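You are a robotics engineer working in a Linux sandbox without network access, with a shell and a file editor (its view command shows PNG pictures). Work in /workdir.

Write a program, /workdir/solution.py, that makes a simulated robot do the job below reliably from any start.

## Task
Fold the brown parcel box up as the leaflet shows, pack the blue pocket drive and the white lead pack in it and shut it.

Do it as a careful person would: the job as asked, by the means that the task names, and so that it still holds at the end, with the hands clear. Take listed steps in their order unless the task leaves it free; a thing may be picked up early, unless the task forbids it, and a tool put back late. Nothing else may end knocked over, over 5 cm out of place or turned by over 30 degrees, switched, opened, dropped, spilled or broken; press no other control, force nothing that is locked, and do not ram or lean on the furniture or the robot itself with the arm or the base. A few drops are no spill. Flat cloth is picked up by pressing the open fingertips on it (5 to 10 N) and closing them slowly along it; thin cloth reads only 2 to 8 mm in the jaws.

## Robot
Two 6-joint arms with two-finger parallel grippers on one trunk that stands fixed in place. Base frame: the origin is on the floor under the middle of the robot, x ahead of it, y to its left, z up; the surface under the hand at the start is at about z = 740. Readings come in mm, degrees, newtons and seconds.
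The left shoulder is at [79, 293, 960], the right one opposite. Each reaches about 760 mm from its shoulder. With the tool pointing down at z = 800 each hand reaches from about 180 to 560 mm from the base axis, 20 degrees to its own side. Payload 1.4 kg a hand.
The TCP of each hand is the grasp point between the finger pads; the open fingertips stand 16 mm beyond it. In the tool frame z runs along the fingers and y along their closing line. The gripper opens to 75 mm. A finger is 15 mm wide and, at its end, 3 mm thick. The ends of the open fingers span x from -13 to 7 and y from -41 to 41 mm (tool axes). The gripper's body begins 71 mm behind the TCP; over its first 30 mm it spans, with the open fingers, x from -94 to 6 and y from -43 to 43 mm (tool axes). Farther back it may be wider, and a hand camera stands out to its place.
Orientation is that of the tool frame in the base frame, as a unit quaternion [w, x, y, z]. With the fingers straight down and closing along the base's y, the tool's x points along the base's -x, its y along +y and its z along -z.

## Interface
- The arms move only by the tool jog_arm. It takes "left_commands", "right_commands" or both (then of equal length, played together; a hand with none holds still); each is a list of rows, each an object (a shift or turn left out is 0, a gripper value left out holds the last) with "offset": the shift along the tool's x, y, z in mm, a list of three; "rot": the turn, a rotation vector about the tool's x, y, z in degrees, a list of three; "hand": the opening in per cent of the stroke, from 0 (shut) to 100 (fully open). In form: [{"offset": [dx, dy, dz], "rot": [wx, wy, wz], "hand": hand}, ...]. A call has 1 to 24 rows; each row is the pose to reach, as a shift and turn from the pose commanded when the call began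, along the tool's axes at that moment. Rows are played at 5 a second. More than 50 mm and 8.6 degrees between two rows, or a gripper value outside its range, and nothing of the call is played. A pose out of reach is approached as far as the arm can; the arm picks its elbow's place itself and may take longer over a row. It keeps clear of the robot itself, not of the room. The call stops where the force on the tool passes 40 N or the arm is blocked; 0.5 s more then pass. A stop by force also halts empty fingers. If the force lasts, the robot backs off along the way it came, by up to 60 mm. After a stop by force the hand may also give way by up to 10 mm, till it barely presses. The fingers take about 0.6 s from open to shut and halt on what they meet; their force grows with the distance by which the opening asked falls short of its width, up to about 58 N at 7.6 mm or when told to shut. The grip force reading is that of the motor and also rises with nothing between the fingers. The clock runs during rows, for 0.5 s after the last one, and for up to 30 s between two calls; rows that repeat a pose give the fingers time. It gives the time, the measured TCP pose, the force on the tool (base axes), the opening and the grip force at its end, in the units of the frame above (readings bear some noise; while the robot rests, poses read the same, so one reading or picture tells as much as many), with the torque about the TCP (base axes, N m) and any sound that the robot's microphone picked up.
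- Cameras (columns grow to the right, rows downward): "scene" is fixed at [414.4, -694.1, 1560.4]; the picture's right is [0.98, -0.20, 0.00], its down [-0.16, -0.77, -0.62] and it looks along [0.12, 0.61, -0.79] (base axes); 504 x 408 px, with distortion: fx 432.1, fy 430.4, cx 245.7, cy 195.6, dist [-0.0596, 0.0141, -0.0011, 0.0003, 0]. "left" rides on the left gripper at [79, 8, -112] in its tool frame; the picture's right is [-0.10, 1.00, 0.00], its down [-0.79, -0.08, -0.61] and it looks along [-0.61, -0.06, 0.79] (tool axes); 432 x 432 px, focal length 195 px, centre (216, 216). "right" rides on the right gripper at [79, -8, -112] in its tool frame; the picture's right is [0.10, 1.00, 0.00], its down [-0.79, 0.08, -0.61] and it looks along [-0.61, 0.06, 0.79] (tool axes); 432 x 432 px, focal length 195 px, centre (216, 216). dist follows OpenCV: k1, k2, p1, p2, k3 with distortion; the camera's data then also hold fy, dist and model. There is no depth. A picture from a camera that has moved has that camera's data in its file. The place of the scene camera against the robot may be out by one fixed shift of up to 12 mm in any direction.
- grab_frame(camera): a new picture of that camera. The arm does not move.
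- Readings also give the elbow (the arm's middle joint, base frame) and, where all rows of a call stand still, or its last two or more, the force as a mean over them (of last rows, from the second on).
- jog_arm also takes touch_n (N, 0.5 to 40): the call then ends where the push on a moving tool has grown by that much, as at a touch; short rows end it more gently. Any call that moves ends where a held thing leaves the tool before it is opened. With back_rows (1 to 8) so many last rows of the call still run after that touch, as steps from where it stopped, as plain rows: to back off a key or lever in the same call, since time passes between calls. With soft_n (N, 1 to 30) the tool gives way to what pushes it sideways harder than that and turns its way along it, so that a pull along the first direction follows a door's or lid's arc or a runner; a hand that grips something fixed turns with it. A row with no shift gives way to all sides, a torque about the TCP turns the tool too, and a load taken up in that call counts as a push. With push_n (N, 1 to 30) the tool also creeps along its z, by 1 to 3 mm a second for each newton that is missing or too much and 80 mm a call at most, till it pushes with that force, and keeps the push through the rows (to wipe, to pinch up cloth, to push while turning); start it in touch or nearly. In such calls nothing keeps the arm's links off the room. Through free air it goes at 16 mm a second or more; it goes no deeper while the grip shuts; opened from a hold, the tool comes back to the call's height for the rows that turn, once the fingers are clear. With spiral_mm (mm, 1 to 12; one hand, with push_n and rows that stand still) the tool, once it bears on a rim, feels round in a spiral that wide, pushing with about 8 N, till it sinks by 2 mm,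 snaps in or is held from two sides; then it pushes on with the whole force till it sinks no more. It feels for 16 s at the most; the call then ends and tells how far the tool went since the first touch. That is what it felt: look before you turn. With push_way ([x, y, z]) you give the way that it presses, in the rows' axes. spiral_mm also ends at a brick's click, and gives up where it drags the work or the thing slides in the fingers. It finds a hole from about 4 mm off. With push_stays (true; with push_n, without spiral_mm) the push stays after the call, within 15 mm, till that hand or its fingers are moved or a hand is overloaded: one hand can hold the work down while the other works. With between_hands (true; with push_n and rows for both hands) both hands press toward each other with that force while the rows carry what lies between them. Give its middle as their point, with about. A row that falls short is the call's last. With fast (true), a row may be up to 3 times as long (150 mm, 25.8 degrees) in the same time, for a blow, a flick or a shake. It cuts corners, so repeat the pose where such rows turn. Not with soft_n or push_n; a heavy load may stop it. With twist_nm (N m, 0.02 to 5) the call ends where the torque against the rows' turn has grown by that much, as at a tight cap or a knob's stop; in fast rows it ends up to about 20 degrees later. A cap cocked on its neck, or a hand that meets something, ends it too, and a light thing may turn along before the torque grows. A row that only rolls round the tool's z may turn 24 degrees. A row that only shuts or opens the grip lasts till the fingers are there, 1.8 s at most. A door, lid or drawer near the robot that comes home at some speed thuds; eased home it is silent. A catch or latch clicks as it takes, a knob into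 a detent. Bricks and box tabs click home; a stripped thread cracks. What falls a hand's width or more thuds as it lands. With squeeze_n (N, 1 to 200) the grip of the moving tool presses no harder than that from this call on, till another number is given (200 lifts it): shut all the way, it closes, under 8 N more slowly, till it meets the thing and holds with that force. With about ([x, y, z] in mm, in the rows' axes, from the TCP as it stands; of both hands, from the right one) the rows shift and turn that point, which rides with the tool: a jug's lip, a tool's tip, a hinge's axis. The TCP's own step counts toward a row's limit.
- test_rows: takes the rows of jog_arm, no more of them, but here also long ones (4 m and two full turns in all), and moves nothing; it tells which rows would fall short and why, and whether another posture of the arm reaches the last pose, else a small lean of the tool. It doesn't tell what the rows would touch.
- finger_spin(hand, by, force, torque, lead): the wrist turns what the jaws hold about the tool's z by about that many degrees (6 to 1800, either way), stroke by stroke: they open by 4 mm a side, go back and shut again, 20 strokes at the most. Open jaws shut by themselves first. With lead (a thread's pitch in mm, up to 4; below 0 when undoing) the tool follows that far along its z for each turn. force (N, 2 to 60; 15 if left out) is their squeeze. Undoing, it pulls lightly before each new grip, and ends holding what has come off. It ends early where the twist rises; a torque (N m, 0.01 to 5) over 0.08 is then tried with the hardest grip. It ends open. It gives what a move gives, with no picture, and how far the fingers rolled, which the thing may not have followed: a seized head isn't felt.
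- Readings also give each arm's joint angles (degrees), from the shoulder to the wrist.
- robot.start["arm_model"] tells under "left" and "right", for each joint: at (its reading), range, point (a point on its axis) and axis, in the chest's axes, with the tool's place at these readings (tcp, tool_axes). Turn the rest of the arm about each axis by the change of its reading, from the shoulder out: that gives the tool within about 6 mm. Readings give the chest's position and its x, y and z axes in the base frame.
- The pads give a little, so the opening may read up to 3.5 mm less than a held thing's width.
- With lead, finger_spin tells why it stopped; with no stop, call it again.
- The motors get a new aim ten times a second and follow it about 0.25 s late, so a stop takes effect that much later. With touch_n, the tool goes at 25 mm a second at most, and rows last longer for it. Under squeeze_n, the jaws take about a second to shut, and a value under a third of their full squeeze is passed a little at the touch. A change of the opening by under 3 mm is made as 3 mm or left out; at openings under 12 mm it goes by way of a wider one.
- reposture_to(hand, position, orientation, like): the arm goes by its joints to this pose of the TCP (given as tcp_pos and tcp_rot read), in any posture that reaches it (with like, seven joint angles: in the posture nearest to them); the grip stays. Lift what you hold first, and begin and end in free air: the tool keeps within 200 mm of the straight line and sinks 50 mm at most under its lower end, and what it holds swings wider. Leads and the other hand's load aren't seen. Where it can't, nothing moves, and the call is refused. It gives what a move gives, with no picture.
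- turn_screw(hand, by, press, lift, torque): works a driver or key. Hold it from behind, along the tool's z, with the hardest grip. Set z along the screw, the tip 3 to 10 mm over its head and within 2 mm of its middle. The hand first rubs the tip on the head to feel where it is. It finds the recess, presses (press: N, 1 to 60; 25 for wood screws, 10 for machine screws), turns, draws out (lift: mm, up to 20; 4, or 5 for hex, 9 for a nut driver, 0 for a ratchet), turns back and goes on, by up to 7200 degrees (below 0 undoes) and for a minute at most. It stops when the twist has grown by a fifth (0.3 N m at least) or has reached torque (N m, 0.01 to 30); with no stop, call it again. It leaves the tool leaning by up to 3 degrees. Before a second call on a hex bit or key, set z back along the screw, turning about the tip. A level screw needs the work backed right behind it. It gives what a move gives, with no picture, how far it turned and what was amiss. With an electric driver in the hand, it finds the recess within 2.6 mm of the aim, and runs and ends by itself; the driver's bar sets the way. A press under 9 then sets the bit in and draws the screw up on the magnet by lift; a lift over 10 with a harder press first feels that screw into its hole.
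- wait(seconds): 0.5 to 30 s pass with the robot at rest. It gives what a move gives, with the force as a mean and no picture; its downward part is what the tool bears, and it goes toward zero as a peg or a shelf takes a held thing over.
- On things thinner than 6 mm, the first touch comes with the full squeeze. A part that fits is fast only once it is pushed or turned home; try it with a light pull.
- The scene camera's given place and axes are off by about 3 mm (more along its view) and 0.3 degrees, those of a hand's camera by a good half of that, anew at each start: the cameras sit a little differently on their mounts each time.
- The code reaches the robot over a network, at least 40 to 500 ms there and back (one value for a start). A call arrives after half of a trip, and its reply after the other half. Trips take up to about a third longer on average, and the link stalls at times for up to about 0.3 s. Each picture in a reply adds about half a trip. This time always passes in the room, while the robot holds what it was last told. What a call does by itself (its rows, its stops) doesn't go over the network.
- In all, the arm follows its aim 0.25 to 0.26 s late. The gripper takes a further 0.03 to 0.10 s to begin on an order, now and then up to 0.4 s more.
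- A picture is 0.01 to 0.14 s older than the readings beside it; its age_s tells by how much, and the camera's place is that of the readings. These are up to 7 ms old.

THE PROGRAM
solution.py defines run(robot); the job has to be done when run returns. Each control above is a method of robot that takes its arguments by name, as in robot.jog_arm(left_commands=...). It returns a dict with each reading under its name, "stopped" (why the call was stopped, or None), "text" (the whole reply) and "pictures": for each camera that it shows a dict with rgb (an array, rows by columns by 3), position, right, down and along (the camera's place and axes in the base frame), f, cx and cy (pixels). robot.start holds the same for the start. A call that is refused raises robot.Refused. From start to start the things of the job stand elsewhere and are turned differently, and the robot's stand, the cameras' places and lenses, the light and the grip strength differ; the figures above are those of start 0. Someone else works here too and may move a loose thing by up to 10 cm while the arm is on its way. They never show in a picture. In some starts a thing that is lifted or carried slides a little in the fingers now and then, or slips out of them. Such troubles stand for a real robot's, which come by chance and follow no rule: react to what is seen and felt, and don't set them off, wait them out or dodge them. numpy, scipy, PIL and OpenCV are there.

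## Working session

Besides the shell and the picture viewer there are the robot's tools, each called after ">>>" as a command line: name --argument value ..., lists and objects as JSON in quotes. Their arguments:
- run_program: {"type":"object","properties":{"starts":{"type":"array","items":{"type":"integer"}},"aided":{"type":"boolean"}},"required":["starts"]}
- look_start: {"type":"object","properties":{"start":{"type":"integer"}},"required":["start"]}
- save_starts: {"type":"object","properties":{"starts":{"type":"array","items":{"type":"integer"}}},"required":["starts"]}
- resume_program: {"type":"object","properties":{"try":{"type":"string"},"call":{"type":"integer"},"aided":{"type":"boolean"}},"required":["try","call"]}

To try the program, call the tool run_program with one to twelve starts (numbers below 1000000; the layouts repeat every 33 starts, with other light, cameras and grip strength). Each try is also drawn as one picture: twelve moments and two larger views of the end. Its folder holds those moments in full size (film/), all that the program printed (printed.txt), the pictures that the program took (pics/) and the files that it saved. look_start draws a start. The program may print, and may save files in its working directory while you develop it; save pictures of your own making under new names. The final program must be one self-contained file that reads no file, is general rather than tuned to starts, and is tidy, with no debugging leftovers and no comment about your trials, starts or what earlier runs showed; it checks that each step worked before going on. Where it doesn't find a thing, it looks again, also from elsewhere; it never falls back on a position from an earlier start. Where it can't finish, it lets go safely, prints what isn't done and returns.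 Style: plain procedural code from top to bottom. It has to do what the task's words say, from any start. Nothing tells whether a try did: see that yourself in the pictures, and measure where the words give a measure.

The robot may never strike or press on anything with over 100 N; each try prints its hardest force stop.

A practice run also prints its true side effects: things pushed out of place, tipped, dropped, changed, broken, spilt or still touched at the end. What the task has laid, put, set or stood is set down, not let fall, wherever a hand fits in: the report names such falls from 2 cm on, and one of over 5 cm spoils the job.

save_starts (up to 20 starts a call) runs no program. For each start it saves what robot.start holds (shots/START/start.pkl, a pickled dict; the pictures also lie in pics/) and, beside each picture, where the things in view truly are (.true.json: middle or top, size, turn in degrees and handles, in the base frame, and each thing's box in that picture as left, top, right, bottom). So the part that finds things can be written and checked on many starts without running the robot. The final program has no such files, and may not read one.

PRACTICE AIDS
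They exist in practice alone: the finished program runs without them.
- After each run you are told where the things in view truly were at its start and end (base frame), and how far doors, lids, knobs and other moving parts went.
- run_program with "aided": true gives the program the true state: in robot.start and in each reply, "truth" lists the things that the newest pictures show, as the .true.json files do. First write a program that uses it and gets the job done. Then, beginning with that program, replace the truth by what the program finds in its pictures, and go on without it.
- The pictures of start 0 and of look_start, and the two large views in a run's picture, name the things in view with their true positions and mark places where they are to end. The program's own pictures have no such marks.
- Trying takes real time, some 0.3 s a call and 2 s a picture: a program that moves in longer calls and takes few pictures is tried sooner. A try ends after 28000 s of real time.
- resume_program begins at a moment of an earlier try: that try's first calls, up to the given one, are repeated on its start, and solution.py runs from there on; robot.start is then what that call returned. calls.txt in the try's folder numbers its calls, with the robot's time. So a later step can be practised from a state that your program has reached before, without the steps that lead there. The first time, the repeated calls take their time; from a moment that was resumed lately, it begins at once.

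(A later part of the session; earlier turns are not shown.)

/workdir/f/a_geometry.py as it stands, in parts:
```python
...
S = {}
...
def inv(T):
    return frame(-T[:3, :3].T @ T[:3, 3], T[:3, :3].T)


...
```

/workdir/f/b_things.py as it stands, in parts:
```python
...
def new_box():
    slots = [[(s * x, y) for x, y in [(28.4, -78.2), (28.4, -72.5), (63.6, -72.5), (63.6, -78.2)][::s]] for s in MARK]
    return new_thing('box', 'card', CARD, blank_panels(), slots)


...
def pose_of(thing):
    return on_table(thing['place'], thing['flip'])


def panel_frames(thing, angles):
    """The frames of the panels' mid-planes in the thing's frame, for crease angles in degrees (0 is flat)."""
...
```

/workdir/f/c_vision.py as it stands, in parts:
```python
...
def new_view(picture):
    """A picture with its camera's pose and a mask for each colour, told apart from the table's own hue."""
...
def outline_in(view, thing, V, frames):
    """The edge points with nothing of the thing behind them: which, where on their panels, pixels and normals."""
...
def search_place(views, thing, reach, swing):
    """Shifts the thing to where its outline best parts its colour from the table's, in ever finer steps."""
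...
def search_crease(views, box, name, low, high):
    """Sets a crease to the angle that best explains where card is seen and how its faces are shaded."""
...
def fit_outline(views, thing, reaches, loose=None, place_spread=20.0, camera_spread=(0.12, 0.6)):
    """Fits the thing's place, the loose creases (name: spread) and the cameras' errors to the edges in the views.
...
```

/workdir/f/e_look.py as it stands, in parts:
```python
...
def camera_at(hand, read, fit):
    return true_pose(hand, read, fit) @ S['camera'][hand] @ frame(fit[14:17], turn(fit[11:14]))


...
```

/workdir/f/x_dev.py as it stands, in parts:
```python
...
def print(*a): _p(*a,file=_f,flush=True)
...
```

```bash
cd /workdir; for d in runs/053_*; do echo "## $d"; cut -c1-230 $d/out.txt; done
```

```text
## runs/053_start0
== 0 look_around call 0 t 0.0 
calibrated t 94.1 off [-1.3 -2.6  0.2] n rrrrrrrrllllllll mis [1. 3. 1. 4. 3. 7. 3. 3. 3. 3. 2. 1. 1. 2. 2. 5.]
== 1 clear_the_table call 49 t 106.1 
== 2 fold_sides call 49 t 106.1 
51 t111 look [ 526 -118  167] err [ 0.5 -1.2 -0. ] s-=-1(0)
58 t123 look [ 427 -111  163] err [ 0.9 -1.3 -0.4] 
65 t134 look [ 408 -104  163] err [ 0.2 -0.4 -0.8] 
71 t150 LOOK FAILED [ 408 -104  163] err [ 6.2 -2.4 -0.8] s-=12(0)
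81 t167 look [ 402 -102  164] err [-0.1 -0.3 -0.2] s-=-1(0)
87 t184 LOOK FAILED [ 402 -102  164] err [ 2.9 -1.3 -0.2] s-=12(0)
97 t201 look [ 399 -101  164] err [ 0.6 -0.1  0. ] s-=-1(0)
103 t217 LOOK FAILED [ 399 -101  164] err [ 3.6 -1.1 -1. ] s-=12(0)
113 t234 look [ 395 -100  164] err [-0.2 -0.4 -0.7] s-=-1(0)
119 t250 LOOK FAILED [ 395 -100  164] err [ 2.8 -1.4 -0.7] s-=12(6)
129 t267 LOOK FAILED [394 -97 164] err [ 1.6  1.9 -0.7] s-=12(6)
Folding the side-: the box was not made out.
130 t267 LOOK FAILED [394 -97 164] err [ 1.6  1.9 -0.7] s-=12(6)
140 t284 LOOK FAILED [394 -97 164] err [ 1.6  1.9 -0.7] s-=12(6)
Folding the side-: the box was not made out.
141 t284 LOOK FAILED [394 -97 164] err [ 1.6  1.9 -0.7] s-=12(6)
151 t301 LOOK FAILED [394 -97 164] err [ 1.6  1.9 -0.7] s-=12(6)
Folding the side-: the box was not made out.
152 t301 LOOK FAILED [394 -97 164] err [ 1.6  1.9 -0.7] s-=12(6)
162 t318 LOOK FAILED [394 -97 164] err [ 1.6  1.9 -0.7] s-=12(6)
Folding the side-: the box was not made out.
163 t318 LOOK FAILED [394 -97 164] err [ 1.6  1.9 -0.7] s-=12(6)
173 t335 LOOK FAILED [394 -97 164] err [ 1.6  1.9 -0.7] s-=12(6)
Folding the side-: the box was not made out.
174 t335 LOOK FAILED [394 -97 164] err [ 1.6  1.9 -0.7] s-=12(6)
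184 t353 LOOK FAILED [394 -97 164] err [ 1.6  1.9 -0.7] s-=12(6)
Folding the side-: the box was not made out.
Traceback (most recent call last):
  File "solution.py", line 1756, in run
    save_state(k);print('==',k,step.__name__,'call',D['n'],'t',S['reply']['time_s'],state_line());step()
                                                                                                  ~~~~^^
  File "solution.py", line 1660, in fold_sides
    fold_alone('side-', 85, 9)
    ~~~~~~~~~~^^^^^^^^^^^^^^^^
  File "solution.py", line 1110, in fold_alone
    until(f'Folding the {name}', done, act, tries)
    ~~~~~^^^^^^^^^^^^^^^^^^^^^^^^^^^^^^^^^^^^^^^^^
  File "solution.py", line 667, in until
    raise Failed(what + ' did not work')
<run_path>.Failed: Folding the side- did not work
 s-:6
real 411
## runs/053_start14
== 0 look_around call 0 t 0.0 
calibrated t 105.4 off [-3.7 -4.  -0.5] n rrrrrrrrllllllll mis [2. 3. 1. 3. 3. 3. 2. 2. 2. 3. 1. 1. 1. 2. 2. 1.]
== 1 clear_the_table call 49 t 119.6 
== 2 fold_sides call 49 t 119.6 
51 t125 look [453 -99 189] err [ 0.  -0.3 -0.1] s-=-1(0)
58 t137 look [424 -92 190] err [ 0.1  0.3 -0.2] 
66 t163 look [422 -94 190] err [0.5 0.4 0.5] s-=-1(0)
74 t189 look [422 -93 190] err [-0.3  1.1  0.3] s-=1(1)
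82 t215 look [416 -95 190] err [-0.   0.1  0.1] s-=2(2)
90 t242 look [409 -97 189] err [0.2 0.2 0.5] s-=3(4)
98 t268 look [ 398 -100  189] err [0.3 0.4 0. ] s-=2(3)
106 t294 look [ 392 -102  188] err [ 0.4 -0.1 -0.3] s-=4(5)
114 t320 look [ 385 -105  188] err [-0.2  0.4  0.6] s-=4(5)
122 t346 look [ 381 -106  188] err [-0.2  0.1  0.3] s-=6(6)
130 t372 look [ 371 -109  188] err [0.4 0.5 0.1] s-=7(8)
Traceback (most recent call last):
  File "solution.py", line 1756, in run
    save_state(k);print('==',k,step.__name__,'call',D['n'],'t',S['reply']['time_s'],state_line());step()
                                                                                                  ~~~~^^
  File "solution.py", line 1660, in fold_sides
    fold_alone('side-', 85, 9)
    ~~~~~~~~~~^^^^^^^^^^^^^^^^
  File "solution.py", line 1110, in fold_alone
    until(f'Folding the {name}', done, act, tries)
    ~~~~~^^^^^^^^^^^^^^^^^^^^^^^^^^^^^^^^^^^^^^^^^
  File "solution.py", line 667, in until
    raise Failed(what + ' did not work')
<run_path>.Failed: Folding the side- did not work
 s-:8
real 390
## runs/053_start2
== 0 look_around call 0 t 0.0 
calibrated t 103.3 off [8.1 0.5 0.2] n rrrrrrrlllllll mis [2. 1. 1. 3. 3. 3. 1. 3. 1. 4. 2. 2. 3. 3.]
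== 1 clear_the_table call 49 t 116.6 
== 2 fold_sides call 49 t 116.6 
51 t122 look [336 -24 191] err [ 0.  -0.5 -0. ] s-=-1(0)
59 t148 look [337 -24 191] err [-0.  -1.6 -0.1] s-=8(9)
67 t173 look [323 -28 191] err [ 0.3 -1.4 -0.6] s-=9(10)
73 t189 LOOK FAILED [323 -28 191] err [ 6.3  0.6 -0.6] s-=25(23)
83 t207 look [317 -29 191] err [-0.1 -0.3  0. ] s-=24(23)
89 t224 LOOK FAILED [317 -29 191] err [17.9  4.7 -2. ] s-=49(30)
99 t243 LOOK FAILED [300 -32 193] err [ 0.9  1.4 -0.6] s-=49(30)
Folding the side-: the box was not made out.
100 t243 LOOK FAILED [300 -32 193] err [ 0.9  1.4 -0.6] s-=49(30)
110 t264 LOOK FAILED [305 -32 192] err [ 5.4  1.4 -1.7] s-=49(30)
Folding the side-: the box was not made out.
111 t264 LOOK FAILED [305 -32 192] err [ 5.4  1.4 -1.7] s-=49(30)
121 t285 LOOK FAILED [305 -32 192] err [ 5.4  1.4 -1.7] s-=49(30)
Folding the side-: the box was not made out.
122 t285 LOOK FAILED [305 -32 192] err [ 5.4  1.4 -1.7] s-=49(30)
132 t305 LOOK FAILED [305 -32 192] err [ 5.4  1.4 -1.7] s-=49(30)
Folding the side-: the box was not made out.
133 t305 LOOK FAILED [305 -32 192] err [ 5.4  1.4 -1.7] s-=49(30)
143 t326 LOOK FAILED [305 -32 192] err [ 5.4  1.4 -1.7] s-=49(30)
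Folding the side-: the box was not made out.
144 t326 LOOK FAILED [305 -32 192] err [ 5.4  1.4 -1.7] s-=49(30)
154 t347 LOOK FAILED [305 -32 192] err [ 5.4  1.4 -1.7] s-=49(30)
Folding the side-: the box was not made out.
Traceback (most recent call last):
  File "solution.py", line 1756, in run
    save_state(k);print('==',k,step.__name__,'call',D['n'],'t',S['reply']['time_s'],state_line());step()
                                                                                                  ~~~~^^
  File "solution.py", line 1660, in fold_sides
    fold_alone('side-', 85, 9)
    ~~~~~~~~~~^^^^^^^^^^^^^^^^
  File "solution.py", line 1110, in fold_alone
    until(f'Folding the {name}', done, act, tries)
    ~~~~~^^^^^^^^^^^^^^^^^^^^^^^^^^^^^^^^^^^^^^^^^
  File "solution.py", line 667, in until
    raise Failed(what + ' did not work')
<run_path>.Failed: Folding the side- did not work
 s-:30
real 371
## runs/053_start26
== 0 look_around call 0 t 0.0 
calibrated t 103.9 off [13.   1.4 -0.4] n rrrrrrrrllllllll mis [17.  3.  2.  2.  3.  2.  2.  2.  2.  3.  1.  2.  3.  2.  3.  2.]
Calibrating the arms: the blank was moved.
calibrated t 207.1 off [12.9  1.4 -0.4] n rrrrrrrrllllllll mis [1. 2. 3. 2. 2. 2. 2. 1. 2. 3. 1. 2. 2. 1. 3. 2.]
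== 1 clear_the_table call 91 t 221.8 
== 2 fold_sides call 99 t 247.3 
103 t254 look [ 429 -284  168] err [0.9 0.1 0. ] s-=-1(0)
111 t281 look [ 429 -284  168] err [ 0.9 -0.6 -0.1] s-=7(7)
119 t308 look [ 423 -284  167] err [ 1.5 -0.   0.8] s-=7(7)
127 t335 look [ 412 -284  167] err [ 1.5 -1.   0.7] s-=8(8)
135 t362 look [ 399 -282  167] err [ 1.6 -0.4  0.3] s-=13(13)
143 t390 look [ 381 -279  166] err [ 1.4 -0.4  0.6] s-=16(15)
151 t417 look [ 364 -276  165] err [ 1.5 -0.2  0.5] s-=21(19)
159 t444 LOOK FAILED [ 364 -276  165] err [20.5 -3.2  1.5] s-=43(20)
169 t463 look [ 345 -272  164] err [0.9 1.  0.7] s-=21(20)
177 t491 LOOK FAILED [ 345 -272  164] err [21.9 -2.   1.7] s-=44(25)
187 t511 look [ 323 -269  163] err [0.5 0.8 0.7] s-=27(25)
195 t538 LOOK FAILED [ 323 -269  163] err [18.5 -3.2  0.7] s-=52(27)
205 t558 look [ 305 -265  163] err [ 0.2  0.4 -0.1] s-=28(27)
Traceback (most recent call last):
  File "solution.py", line 1756, in run
    save_state(k);print('==',k,step.__name__,'call',D['n'],'t',S['reply']['time_s'],state_line());step()
                                                                                                  ~~~~^^
  File "solution.py", line 1660, in fold_sides
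    fold_alone('side-', 85, 9)
    ~~~~~~~~~~^^^^^^^^^^^^^^^^
  File "solution.py", line 1110, in fold_alone
    until(f'Folding the {name}', done, act, tries)
    ~~~~~^^^^^^^^^^^^^^^^^^^^^^^^^^^^^^^^^^^^^^^^^
  File "solution.py", line 667, in until
    raise Failed(what + ' did not work')
<run_path>.Failed: Folding the side- did not work
 s-:27
real 575
```

```bash
cd /workdir; cat p/x_prim.py; cat p/e8.py; cat p/a_motion.py | head -150
```

```text
def cs(a): return np.array([np.cos(np.radians(a)),0,np.sin(np.radians(a))])
CREASE={'side+':((84,0),0,49),'side-':((-84,0),180,49),'wing+':((79.4,220),0,40.6),'wing-':((-79.4,220),180,40.6),'flap':((0,283.5),90,40),
 'inner':((0,-137.3),-90,46.7),'front':((0,-81.6),-90,49),'back':((0,81.6),90,49)}
DRY=lambda:'dry_box' in type(S['robot']).__dict__
class K:
    def __init__(k,h,name,cam):
        k.h,k.name=h,name;p,yaw,k.L=CREASE[name];k.B=box_true()@frame((*p,0),turn(Z,yaw))
        k.c=np.sign(k.B[:3,1]@np.array(cam,float));k.s=np.sign(tool_axes(-Z,k.c*Y)[0,1]);k.th=angles_true().get(name,0)
    def T(k,p,a,y):
        "tip point p (crease frame), roll a, y: offset of that point from the middle towards outside"
        R=turn(Y,-a)@tool_axes(-Z,k.c*Y);k.off=(-3,k.s*y,TIP)
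        return k.B@tipT(p,R,k.off)
    def rep(k,tag): rep(tag,k.h,k.B,k.off)
def steps(h,Ts,gaps,press=0,k=None,**kw):
    press=np.broadcast_to(press,len(Ts))
    return play({h:[to_cmd(h,T,-Z*f,(-3,-k.s*max(g,20)*.5 if k else 0,TIP)) for T,f,g in zip(Ts,press,np.broadcast_to(gaps,len(Ts)))]},{h:[float(np.clip(g/.75,0,100)) for g in gaps]},**kw)
def drag(h,x,y,yaw,cam):
    B=box_true();R=B[:3,:3]@tool_axes(-Z,np.sign(B[:3,1]@np.array(cam,float))*Y)
    D=inv(B)@tipT(at(B,(0,40,0)),R);G=frame((x,y,740),turn(Z,yaw));up=lambda z:frame((0,0,z))
    tgo(h,up(60)@B@D,100);trun(h,[up(10)@B@D,up(2)@B@D],mm=20);rep('press',h,B)
    G1=frame(G[:3,3],B[:3,:3]);G1[:3,3]+=at(G,D[:3,3])-at(G1,D[:3,3])
    trun(h,[up(2)@B@D]*2+[up(2)@G1@D],mm=12,push_n=5);rep('dragged',h,G);trun(h,[up(30)@G1@D],mm=30);sync(h);rep('sync',h,G)
    if DRY(): S['robot'].dry_box(*G1[:2,3],np.degrees(np.arctan2(B[1,0],B[0,0])))
    B=box_true();G=frame(B[:3,3],G[:3,:3]);G[:3,3]+=at(B,D[:3,3])-at(G,D[:3,3]);trun(h,[up(10)@B@D,up(2)@B@D],mm=20)
    Ts=[up(3)@B@D]*2+line(up(3)@B@D,up(3)@G@D,deg=4)+[up(3)@G@D]*3
    steps(h,Ts,[75],[5]+[10]*(len(Ts)-3)+[5,0]);rep('turned',h,G);trun(h,[up(60)@G@D],mm=30)
    if DRY(): S['robot'].dry_box(x,y,yaw)
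def pinned(k,top=38,sq=14,N=15,final=None):
    h=k.h;th=k.th;b=float(np.clip(67-k.L*np.cos(np.radians(th)),8,k.L+7))
    if th<4: b=10
    g0=b+k.L*np.cos(np.radians(th));g=min(g0+7,75);p=np.array([-b,0,3.]);a0=-3
    trun(h,[k.T(p+Z*(15+k.L*np.sin(np.radians(th))),a0,-g/2)],grip=g/.75,mm=40,deg=8)
    path=tpath(h,[k.T(p+Z*4,a0,-g/2),k.T(p-Z,a0,-g/2)],mm=15)
    play({h:path+[to_cmd(h,k.T(p,a0,-g/2),-Z*f,(-3,-k.s*g*.4,TIP)) for f in (N/2,N,N)]});k.rep('down b=%d'%b)
    hh=k.L*np.sin(np.radians(th))-g0*np.sin(np.radians(a0))-1.5
    def gap(a):
        t=np.arange(th,180.);e=np.stack([b+k.L*np.cos(np.radians(t)),k.L*np.sin(np.radians(t))-1.5],1)
        i=np.argmin(np.abs(e@[-np.sin(np.radians(a)),np.cos(np.radians(a))]-hh)+(t>100+a)*99)
        return e[i]@[np.cos(np.radians(a)),np.sin(np.radians(a))]
    steps(h,[k.T(p,a0,-gap(a0)/2)]*4,[gap(a0)-12],N,k,squeeze_n=sq);k.rep('squeezed')
    A=list(np.linspace(a0,top,int((top-a0)/5.5)+2)[1:])
    G=[gap(a) for a in A]
    gend=max(b*.55,G[-1]-25) if not final else b*.8
    if th>35: A+=[top]*3;G+=list(np.linspace(G[-1],gend,4)[1:])
    A+=[top];G+=[G[-1]]
    steps(h,[k.T(p,a,-g/2) for a,g in zip(A,G)],[max(g-12,gend) for g in G],N,k,squeeze_n=sq);k.rep('rolled')
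    if final:
        A=[];G=[]
        for t in np.linspace(130,final,8):
            e=32*cs(t)+1.5*cs(t-90)+(b,0,-1.5);A.append(min(top,np.degrees(np.arctan2(e[2],e[0]))));G.append(np.linalg.norm(e))
        A+=A[-1:];G+=G[-1:]
        steps(h,[k.T(p,a,-g/2) for a,g in zip(A,G)],G,N,k);k.rep('flat')
        A=A[::-1];G=G[::-1]
        steps(h,[k.T(p,a,-g/2) for a,g in zip(A,G)],G,N,k)
    G=list(np.linspace(G[-1],75,7)[1:]);A=list(np.linspace(top,top-20,7)[1:])
    Ts=[k.T(p,a,-g/2) for a,g in zip(A,G)];G+=[75]*3
    Ts+=[k.T(p+Z*z,a,-37.5) for z,a in ((4,top-20),(25,top-26),(55,top-32))]
    steps(h,Ts,G,[N,N*.85,N*.7,N*.55,N*.4,N*.2,0,0,0],k);k.rep('up');resync(h)
def carry(h,name,cam,x,y,yaw,along=0):
    k=K(h,name,cam);B=box_true();G=frame((x,y,740),turn(Z,yaw))@inv(B);c=np.array([30*np.cos(np.radians(k.th)),along,0])
    trun(h,[k.T(c+Z*90,0,0)],grip=50,mm=40,deg=8);trun(h,[k.T(c+Z*28,0,0)],mm=25)
    A=k.T((0,along,28),0,0);steps(h,[A]*4,[0],squeeze_n=200);k.rep('pinch')
    trun(h,[frame(Z*2)@A,frame(Z*2)@G@A,G@A],mm=20,deg=4);steps(h,[G@A]*3,[35]);trun(h,[frame(Z*60)@G@A],mm=30);k.rep('carried')
    if DRY(): S['robot'].dry_box(x,y,yaw)
def run(robot):
    begin(robot);L,R='left','right'
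    S['held',L]=(box_true(),np.array([0,-70,3.]),axes(L,box_true(),33))
    push_side(R,1,55,82,166);push_side(R,-1,55,88,160);snap('scene')
    unhold(L);away(R);away(L)
    clamp(R,1,63);ear(L,1,-1);unclamp(R);away(R);away(L)
    clamp(R,-1,63);ear(L,-1,-1,lean=27,roll=12);unclamp(R);away(R);away(L)
    clamp(L,1,-46);ear(R,1,1);unclamp(L);away(L);away(R)
    clamp(L,-1,-46,th=86,lean=38);ear(R,-1,1,th=86);unclamp(L);away(L);away(R)
    snap('scene');snap('left');snap('right')
    hold(R,(0,45))
    front_lift(L);front_roll(L);snap('scene');snap('left');snap('right')
import numpy as np
import cv2
from scipy.spatial.transform import Rotation
from scipy.optimize import least_squares

X, Y, Z = np.eye(3)
HANDS = ('left', 'right')
SIDE = {'left': 1.0, 'right': -1.0}
TABLE = 740.0
TIP = 16.0


class Failed(Exception):
    """A step that could not be done."""


def turn(axis, degrees):
    return cv2.Rodrigues(np.radians(degrees) * np.asarray(axis, float))[0]


def turn_vector(R):
    return np.degrees(Rotation.from_matrix(R).as_rotvec())


def frame(p=(0, 0, 0), R=np.eye(3)):
    T = np.eye(4)
    T[:3, :3], T[:3, 3] = R, p
    return T


def inv(T):
    return frame(-T[:3, :3].T @ T[:3, 3], T[:3, :3].T)


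def at(T, points):
    return np.asarray(points, float) @ T[:3, :3].T + T[:3, 3]


def cross(a, b):
    return np.array([a[1] * b[2] - a[2] * b[1], a[2] * b[0] - a[0] * b[2], a[0] * b[1] - a[1] * b[0]])


def unit(v):
    return np.asarray(v, float) / np.linalg.norm(v)


def blend(A, B, t):
    R = A[:3, :3] @ turn(turn_vector(A[:3, :3].T @ B[:3, :3]), t)
    return frame(A[:3, 3] + t * (B[:3, 3] - A[:3, 3]), R)


def apart(A, B):
    return np.linalg.norm(A[:3, 3] - B[:3, 3]), np.linalg.norm(turn_vector(A[:3, :3].T @ B[:3, :3]))


UPPER, FORE, WRIST, FORE_BEND = 264.0, 252.2, 74.0, 103.77
WRIST_IN_TOOL = np.array([-44.0, 0.0, -166.3])
LOW = np.array([-140.0, -88.0, 20.0, -88.0, -88.0, -118.0])
HIGH = np.array([140.0, 118.0, 175.0, 88.0, 88.0, 118.0])


def chain(hand, q):
    """Points and axes of the six joints, and the tool's pose."""
    swing = turn(Z, q[0])
    out, across = swing[:, 0], swing[:, 1]
    rise = np.radians([90 - q[1], FORE_BEND - q[1] - q[2], 90 - q[1] - q[2] - q[3]])
    links = np.outer(np.cos(rise), out) + np.outer(np.sin(rise), Z)
    base = np.array([60.0, 300.0 * SIDE[hand], 960.0])
    shoulder = base + 20 * out
    elbow = shoulder + UPPER * links[0]
    knuckle = elbow + FORE * links[1]
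    wrist = knuckle + WRIST * links[2]
    B = np.column_stack([cross(across, links[2]), across, links[2]])
    R = B @ turn(X, q[4]) @ turn(Z, q[5])
    points = np.array([base, shoulder, elbow, knuckle, wrist, wrist])
    axes = np.array([Z, across, across, across, B[:, 0], R[:, 2]])
    return points, axes, frame(wrist - R @ WRIST_IN_TOOL, R)


def joints_for(hand, T):
    """Joint angles of a tool pose and their least distance from a limit (below 0: out of reach)."""
    R = T[:3, :3]
    wrist = at(T, WRIST_IN_TOOL) - [60.0, 300.0 * SIDE[hand], 960.0]
    swing = np.arctan2(wrist[1], wrist[0])
    out = np.array([np.cos(swing), np.sin(swing), 0.0])
    across = np.array([-out[1], out[0], 0.0])
    lean = np.clip(R[:, 2] @ across, -0.9999, 0.9999)
    link = unit(R[:, 2] - lean * across)
    hinge = cross(across, link)
    knuckle = wrist - WRIST * link
    r, h = knuckle @ out - 20, knuckle[2]
    d = np.hypot(r, h)
    reach = min(d, UPPER + FORE - 0.01)
    up = np.degrees(np.arctan2(h, r) + np.arccos(np.clip((UPPER**2 + reach**2 - FORE**2) / (2 * UPPER * reach), -1, 1)))
    bend = np.degrees(np.arccos(np.clip((reach**2 - UPPER**2 - FORE**2) / (2 * UPPER * FORE), -1, 1)))
    pitch = (np.degrees(np.arctan2(link[2], link @ out)) + 270) % 360 - 270
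    q1, q2 = 90 - up, bend + FORE_BEND - 90
    q = np.array([np.degrees(swing), q1, q2, 90 - q1 - q2 - pitch, -np.degrees(np.arcsin(lean)),
                  np.degrees(np.arctan2(-R[:, 1] @ hinge, R[:, 0] @ hinge))])
    return q, min((q - LOW).min(), (HIGH - q).min()) - (d - reach)


def read_pose(reply, hand):
    w, x, y, z = reply[hand + '_tcp_rot']
    return frame(reply[hand + '_tcp_pos'], Rotation.from_quat([x, y, z, w]).as_matrix())


def read_joints(reply, hand):
    j, s = reply[hand + '_joint angles'], SIDE[hand]
    return np.array([-s * j[0], j[1], j[3], j[4], s * (90 - j[5]), -s * j[6]])


def tool_axes(pointing, back):
    """Tool axes from the way the fingers point and the rough way of the camera's side."""
    z = unit(pointing)
    x = unit(np.asarray(back, float) - z * (z @ back))
    return np.column_stack([x, cross(z, x), z])


# What is fitted for each arm: joint offsets, shift and tilt of its mount, turn and shift of its camera.
ARM_MEAN = np.array([0, 0.5, 0, 0, 0, 0] + [0, 0, -2] + [0, -1.0] + [0, 0, 0] + [0, 0, 0], float)
ARM_SPREAD = np.array([1.5, 1, 1, 3, 3, 3] + [10, 6, 4] + [0.3, 0.4] + [0.2] * 3 + [1.5] * 3, float)
SAG = np.array([0.03, 0.03, 0.06, 0.2, 0.38, 0.12])
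GIVE = np.array([0.22, 0.19, 0.28, 4.4, 4.8, 4.6])
PLAY = np.array([0.0, 0.0, 0.0, 0.1, 0.12, 0.2])


def joint_errors(hand, q, fit):
    """True minus read joint angles: offsets, and sag and play under the arm's weight."""
    points, axes, T = chain(hand, q)
    centres = np.array([points[0], (points[1] + points[2]) / 2, (points[2] + points[3]) / 2,
                        (points[3] + points[4]) / 2, at(T, (-44, 0, -150)), at(T, (-35, 0, -85))])
    weights = np.triu(np.tile([0.0, 14.7, 9.8, 4.9, 3.9, 6.9], (6, 1)))
    lever = (weights @ centres - weights.sum(1)[:, None] * points) / 1000
    torque = lever[:, 0] * axes[:, 1] - lever[:, 1] * axes[:, 0]
    return fit[:6] + SAG * torque + PLAY * np.tanh(torque / 0.05)


def mount(hand, fit):
    base = np.array([60.0, 300.0 * SIDE[hand], 960.0])
    return frame(base + fit[6:9], turn((*fit[9:11], 0), 1)) @ frame(-base)


def true_pose(hand, read, fit):
    q = joints_for(hand, read)[0]
    return mount(hand, fit) @ chain(hand, q + joint_errors(hand, q, fit))[2]


def command_for(hand, wanted, fit, push=(0, 0, 0), where=(-3, 0, TIP)):
    """The pose to command for a true pose and a push at the fingertips, and its distance from the joints' limits."""
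```

```bash
cd /workdir; cat > cl.py <<'E'
# cl.py RUNPREFIX n0 n1 : list calls
import sys,glob,pickle,numpy as np
np.set_printoptions(suppress=True,linewidth=220,precision=0)
d=glob.glob(f'runs/{sys.argv[1]}*')[0];C=pickle.load(open(d+'/calls.pkl','rb'));a,b=int(sys.argv[2]),int(sys.argv[3]);keys=sys.argv[4:] 
def v(x): return '('+','.join(f'{t:.0f}' for t in x)+')'
for c in C:
    if a<=c['n']<=b:
        print(c['n'],'t%.0f'%c['t'],'<'.join(c['who'][:2]),' '.join(f"{h[0]} tip{v(t[0])} F{v(t[1])} g{t[2]:.0f}/{t[3]:.0f}" for h,t in c['tips'].items()),' '.join(f"{k}={c['A'].get(k,0):.0f}" for k in keys),v(c['P']['brown parcel box']) if 'brown parcel box' in c['P'] else '',*c['odd'])
E
python3 cl.py 053_start14 50 82 side-; python3 cl.py 053_start2/ 50 90 side- 2>/dev/null || python3 cl.py 053_start2 50 90 side-; sed -n 60,70p runs/053_start14/calls.txt | cut -c1-200
```

```text
50 t125 travel:602<view_from:691 r tip(2,70,111) F(2,1,1) g75/0 side-=0 (457,-95,-170,1,0)
52 t128 travel:602<drag:957 r tip(1,40,74) F(-1,-0,1) g75/0 side-=0 (457,-95,-170,1,0)
53 t130 drag:958<drag_blank:971 r tip(1,40,7) F(1,-1,1) g75/0 side-=0 (457,-95,-170,1,0)
54 t132 drag:960<drag_blank:971 r tip(34,24,3) F(-5,2,9) g74/0 side-=0 (431,-89,-169,1,0)
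55 t134 rise:622<drag:961 r tip(49,22,59) F(2,0,-1) g75/0 side-=0 (428,-88,-169,1,0)
56 t135 rise:622<view_from:690 r tip(14,39,102) F(-1,-0,-2) g75/0 side-=0 (428,-88,-169,1,0)
57 t137 travel:602<view_from:691 r tip(2,90,111) F(-3,-0,0) g75/0 side-=0 (428,-88,-169,1,0)
59 t143 travel:602<go_to:606 r tip(-63,11,83) F(-5,0,0) g66/0 side-=0 (428,-88,-169,1,0)
60 t146 travel:602<go_to:606 r tip(-107,0,59) F(6,2,-0) g66/0 side-=0 (428,-88,-169,1,0)
61 t148 act:1106<fold_alone:1110 r tip(-107,4,-2) F(-3,0,13) g66/0 side-=0 (428,-88,-169,1,0)
62 t154 act:1107<fold_alone:1110 r tip(-112,1,94) F(7,2,-0) g75/0 side-=0 (425,-90,-170,1,0)
63 t155 rise:622<view_from:690 r tip(-113,1,111) F(12,2,-1) g75/0 side-=0 (425,-90,-170,1,0)
64 t161 travel:602<view_from:691 r tip(-6,65,115) F(-6,-0,1) g75/0 side-=0 (425,-90,-170,1,0)
65 t163 travel:602<view_from:691 r tip(2,71,110) F(1,-0,-1) g75/0 side-=0 (425,-90,-170,1,0)
67 t170 travel:602<go_to:606 r tip(-66,8,82) F(7,2,-0) g67/0 side-=0 (425,-90,-170,1,0)
68 t172 travel:602<go_to:606 r tip(-106,1,57) F(-4,-1,-1) g67/0 side-=0 (425,-90,-170,1,0)
69 t174 act:1106<fold_alone:1110 r tip(-108,3,-2) F(-3,0,13) g67/0 side-=0 (425,-90,-170,1,0)
70 t180 act:1107<fold_alone:1110 r tip(-112,1,95) F(10,1,-1) g75/0 side-=1 (426,-90,-170,1,0)
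71 t181 rise:622<view_from:690 r tip(-112,2,111) F(-11,-3,1) g75/0 side-=1 (426,-90,-170,1,0)
72 t187 travel:602<view_from:691 r tip(-4,65,115) F(-5,-2,0) g75/0 side-=1 (426,-90,-170,1,0)
73 t189 travel:602<view_from:691 r tip(1,70,111) F(-3,0,1) g75/0 side-=1 (426,-90,-170,1,0)
75 t196 travel:602<go_to:606 r tip(-65,8,82) F(11,2,-0) g67/0 side-=1 (426,-90,-170,1,0)
76 t198 travel:602<go_to:606 r tip(-107,-0,59) F(7,2,0) g67/0 side-=1 (426,-90,-170,1,0)
77 t201 act:1106<fold_alone:1110 r tip(-107,4,-2) F(7,2,13) g67/0 side-=1 (426,-90,-170,1,0)
78 t206 act:1107<fold_alone:1110 r tip(-111,0,97) F(10,2,-1) g75/0 side-=2 (420,-91,-170,1,0)
79 t207 rise:622<view_from:690 r tip(-110,0,110) F(1,-1,-2) g75/0 side-=2 (420,-91,-170,1,0)
80 t213 travel:602<view_from:691 r tip(-4,64,115) F(-6,-1,0) g75/0 side-=2 (420,-91,-170,1,0)
81 t215 travel:602<view_from:691 r tip(1,70,110) F(-4,-1,-0) g75/0 side-=2 (420,-91,-170,1,0)
51 t131 travel:602<calibrate:770 r tip(19,266,117) F(1,-0,-2) g75/0 side-=0 (415,-285,168,1,0)
52 t132 travel:602<calibrate:770 r tip(23,279,117) F(3,-3,1) g75/0 side-=0 (415,-285,168,1,0)
54 t138 travel:602<calibrate:770 r tip(-13,-160,78) F(-1,-1,0) g75/0 side-=0 (415,-285,168,1,0)
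56 t144 travel:602<calibrate:770 r tip(69,180,96) F(-0,-1,2) g75/0 side-=0 (415,-285,168,1,0)
58 t150 travel:602<calibrate:770 r tip(33,-81,85) F(-1,-1,-1) g75/0 side-=0 (415,-285,168,1,0)
60 t152 rise:622<park:633 r tip(35,-80,109) F(-0,0,-2) g75/0 side-=0 (415,-285,168,1,0)
61 t158 travel:602<park:634 r tip(105,121,190) F(1,-2,-2) g75/0 side-=0 (415,-285,168,1,0)
62 t159 travel:602<park:634 r tip(105,121,190) F(-2,1,0) g75/0 side-=0 (415,-285,168,1,0)
63 t163 travel:602<calibrate:770 l tip(34,-133,128) F(5,-4,-1) g75/0 side-=0 (415,-285,168,1,0)
65 t169 travel:602<calibrate:770 l tip(20,-204,95) F(-2,2,-0) g75/0 side-=0 (415,-285,168,1,0)
67 t174 travel:602<calibrate:770 l tip(68,-125,118) F(-1,1,0) g75/0 side-=0 (415,-285,168,1,0)
69 t178 travel:602<calibrate:770 l tip(51,-157,117) F(3,-2,-0) g75/0 side-=0 (415,-285,168,1,0)
71 t182 travel:602<calibrate:770 l tip(80,-88,109) F(3,-4,-1) g75/0 side-=0 (415,-285,168,1,0)
73 t186 travel:602<calibrate:770 l tip(79,-133,107) F(-3,3,0) g75/0 side-=0 (415,-285,168,1,0)
75 t192 travel:602<calibrate:770 l tip(47,-166,114) F(3,-1,-1) g75/0 side-=0 (415,-285,168,1,0)
77 t196 travel:602<calibrate:770 l tip(94,-40,90) F(3,-3,1) g75/0 side-=0 (415,-285,168,1,0)
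79 t199 rise:622<park:633 l tip(94,-39,109) F(2,-4,-1) g75/0 side-=0 (415,-285,168,1,0)
80 t205 travel:602<park:634 l tip(165,-577,175) F(-3,-1,-1) g75/0 side-=0 (415,-285,168,1,0)
81 t207 travel:602<park:634 l tip(266,-622,190) F(-2,-1,1) g75/0 side-=0 (415,-285,168,1,0)
83 t210 travel:602<view_from:691 l tip(139,-598,200) F(-3,-1,2) g75/0 side-=0 (415,-285,168,1,0)
85 t213 travel:602<view_from:691 l tip(78,-405,201) F(4,0,-2) g75/0 side-=0 (415,-285,168,1,0)
87 t216 travel:602<park:634 l tip(266,-619,191) F(-4,-1,2) g75/0 side-=0 (415,-285,168,1,0)
88 t219 travel:602<view_from:691 r tip(41,-148,202) F(3,2,-1) g75/0 side-=0 (415,-285,168,1,0)
90 t222 travel:602<view_from:691 r tip(-20,114,200) F(5,-1,-2) g75/0 side-=0 (415,-285,168,1,0)
60 145.8 s jog_arm
61 148.4 s jog_arm
62 154.0 s jog_arm
63 155.2 s jog_arm
64 160.8 s jog_arm
65 163.2 s jog_arm
66 163.5 s grab_frame
67 169.5 s jog_arm
68 171.9 s jog_arm
69 174.5 s jog_arm
70 180.1 s jog_arm
```

```bash
cd /workdir; cat > lib.py <<'E'
import sys,glob,pickle,os,time
for f in sorted(glob.glob('/workdir/f/*.py')):
    if '/x_' not in f: exec(compile(open(f).read(),f,'exec'))
np.set_printoptions(suppress=True,linewidth=200,precision=1)
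def rundir(p):
    g=glob.glob(f'/workdir/runs/{p}') or glob.glob(f'/workdir/runs/{p}*');return g[0]
def load(p):
    d=rundir(p);return {s['n']:s for s in pickle.load(open(d+'/shots.pkl','rb'))}
def view_of(s):
    S['fit'],S['camera']=s['fit'],s['camera'];v=new_view(s['pic']);c=s['cam']
    if c=='scene': return dict(v,pose=S['camera']['scene'])
    read=v['pose']@inv(S['camera'][c]);return dict(v,hand=c,read=read,pose=camera_at(c,read,S['fit'][c]))
def box_of(s): return dict(new_box(),place=s['place'],angles=dict(s['angles']),flip=s['flip'])
def draw(v,things,k=2):
    im=cv2.resize(v['rgb'].astype(np.uint8),None,fx=k,fy=k,interpolation=cv2.INTER_CUBIC)
    for t in things:
        w,p,uv,ac=outline_in(v,t,inv(v['pose'])@pose_of(t),panel_frames(t,t['angles']))
        for u in uv: cv2.circle(im,tuple(int(x) for x in (u+.5)*k),1,(255,0,0),-1)
    return im
def save(ims,name='a',cols=2):
    h=max(i.shape[0] for i in ims);w=max(i.shape[1] for i in ims);ims=[np.pad(i,((0,h-i.shape[0]),(0,w-i.shape[1]),(0,0))) for i in ims]
    while len(ims)%cols: ims.append(ims[0]*0)
    os.makedirs('/workdir/v',exist_ok=True);cv2.imwrite(f'/workdir/v/{name}.png',np.vstack([np.hstack(ims[i:i+cols]) for i in range(0,len(ims),cols)])[...,::-1])
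E
cat > t5.py <<'E'
from lib import *
import lib
ims=[]
for run,n,lim in (('053_start0',71,(-2,54)),('053_start2',73,(1,64)),('053_start26',159,(13,76)),('053_start2',100,(16,79))):
    s=load(run)[n];v=view_of(s);box=box_of(s);print(run,n,box['place'],s['P']['brown parcel box'],box['angles']['side-'],s['A']['side-'])
    search_place([v],box,32,32/3);print(' search',box['place'])
    a0=dict(box['angles'])
    m=fit_outline([v],box,(5,),{name:8.0 if name=='side-' else 2.0 for name in box['angles']})[0];print(' fit',m,box['place'],box['angles']['side-'])
    box['angles']=a0;search_crease([v],box,'side-',*lim);print(' crease',box['angles']['side-'])
    m=fit_outline([v],box,(4,3),{name:3.0 if name=='side-' else 1.5 for name in box['angles']})[0];print(' fit',m,box['place'],box['angles']['side-'])
    ims.append(draw(v,[box]))
save(ims)
E
python3 t5.py
```

```text
053_start0 71 [ 407.9 -104.   163.4] [403. -99. 164.   1.   0.] 12.0 0.2
 search [ 397.9 -106.   164.1]
 fit 0.6195652173913043 [ 402.1 -103.3  163.9] -0.6846283933977375
 crease -0.13333333333333353
 fit 0.7735849056603774 [ 402.3 -103.   163.8] -0.712318431466812
053_start2 73 [323.4 -27.9 190.6] [ 309.  -29. -169.    2.    0.] 25.206865181405192 23.1
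 search [317.4 -31.9 191.3]
 fit 0.735 [317.6 -30.  191.2] 23.432926649118286
 crease 30.7
 fit 0.7455357142857143 [317.7 -29.6 191.2] 25.976009371307917
053_start26 159 [ 364.4 -275.9  165.1] [ 331. -274.  164.    1.    0.] 43.34805751689648 20.2
 search [ 344.4 -275.9  164. ]
 fit 0.7631578947368421 [ 345.4 -272.2  164.2] 25.177987901879586
 crease 26.5
 fit 0.776536312849162 [ 345.6 -272.   164.1] 22.516557288651345
053_start2 100 [300.  -32.  192.7] [ 291.  -34. -167.    2.    0.] 48.54409053650719 29.6
 search [300.  -36.  192.7]
 fit 0.6790123456790124 [299.4 -34.2 192.7] 34.908934458064955
 crease 40.75
 fit 0.6519607843137255 [299.5 -34.2 192.7] 35.64587582253924
```

View /workdir/v/a.png

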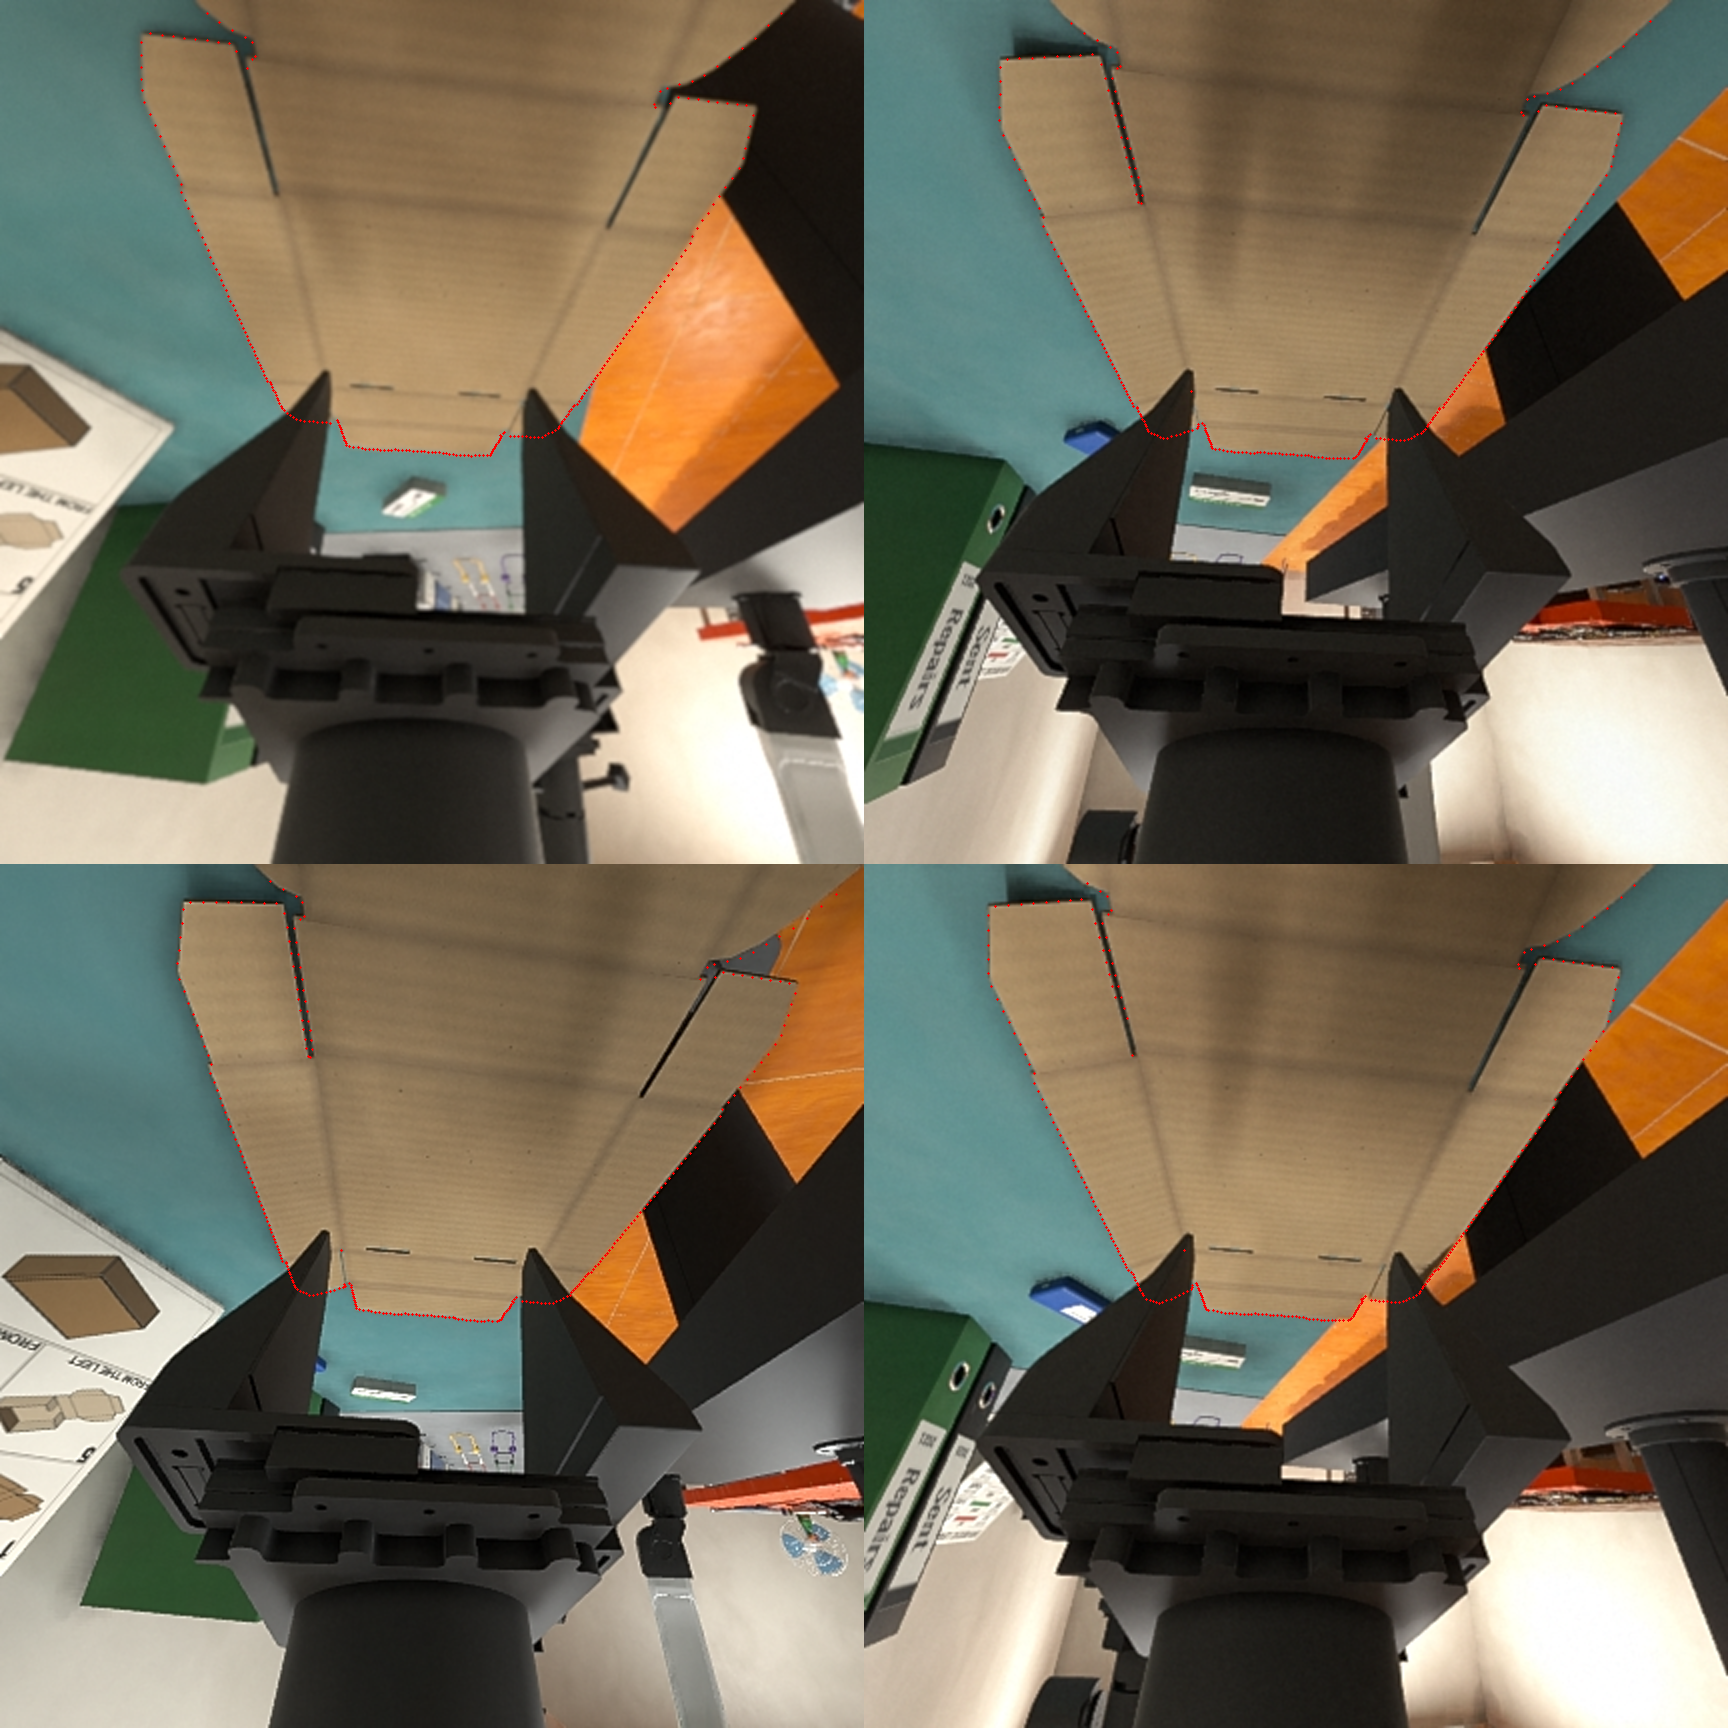

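```bash
cd /workdir; cat > t6.py <<'E'
from lib import *
ims=[]
def feats(rgb):
    light=np.log(cv2.GaussianBlur(rgb.astype(np.float32),(0,0),0.7)+4);red,blue,bright=light[...,0]-light[...,1],light[...,2]-light[...,1],light[...,1]
    top=(red<-0.25)&(np.abs(blue)<0.25)&(bright>4);u=[np.median(p[top]) for p in(red,blue,bright)]
    return np.stack([red-u[0],blue-u[1],bright-u[2]],-1)
np.set_printoptions(precision=2)
for run,n,pts in (('053_start0',71,[(340,160),(370,190),(320,230)]),('053_start2',73,[(420,80),(300,210)]),('053_start26',159,[(400,100),(390,130)]),('053_start2',100,[(400,110),(290,210)])):
    s=load(run)[n];v=view_of(s);F=feats(v['rgb'])
    print([F[y,x] for x,y in pts],'card',F[100,200],F[40,300],F[60,110])
    im=v['rgb'].astype(np.uint8).copy();m=np.zeros_like(im);m[v['card']>0]=(255,128,0);m[v['table']>0]=(0,128,255);ims.append(m)
save(ims,cols=4)
E
python3 t6.py
```

```text
[array([ 0.7 , -0.38,  0.27], dtype=float32), array([ 0.8 , -0.65,  0.18], dtype=float32), array([ 0.86, -0.96,  0.13], dtype=float32)] card [ 0.55 -0.28 -0.22] [ 0.54 -0.29 -0.11] [ 0.53 -0.3  -0.01]
[array([ 1.02, -2.43, -0.42], dtype=float32), array([ 0.99, -1.05, -0.48], dtype=float32)] card [ 0.55 -0.29 -0.27] [ 0.57 -0.35 -0.7 ] [ 0.55 -0.3  -0.1 ]
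[array([ 0.92, -0.92, -0.13], dtype=float32), array([ 0.92, -1.14, -0.06], dtype=float32)] card [ 0.53 -0.27 -0.13] [ 0.54 -0.3  -0.38] [ 0.52 -0.29  0.13]
[array([ 1.  , -2.16, -0.4 ], dtype=float32), array([ 0.99, -0.9 , -0.46], dtype=float32)] card [ 0.56 -0.29 -0.37] [ 0.57 -0.34 -0.67] [ 0.54 -0.3  -0.08]
```

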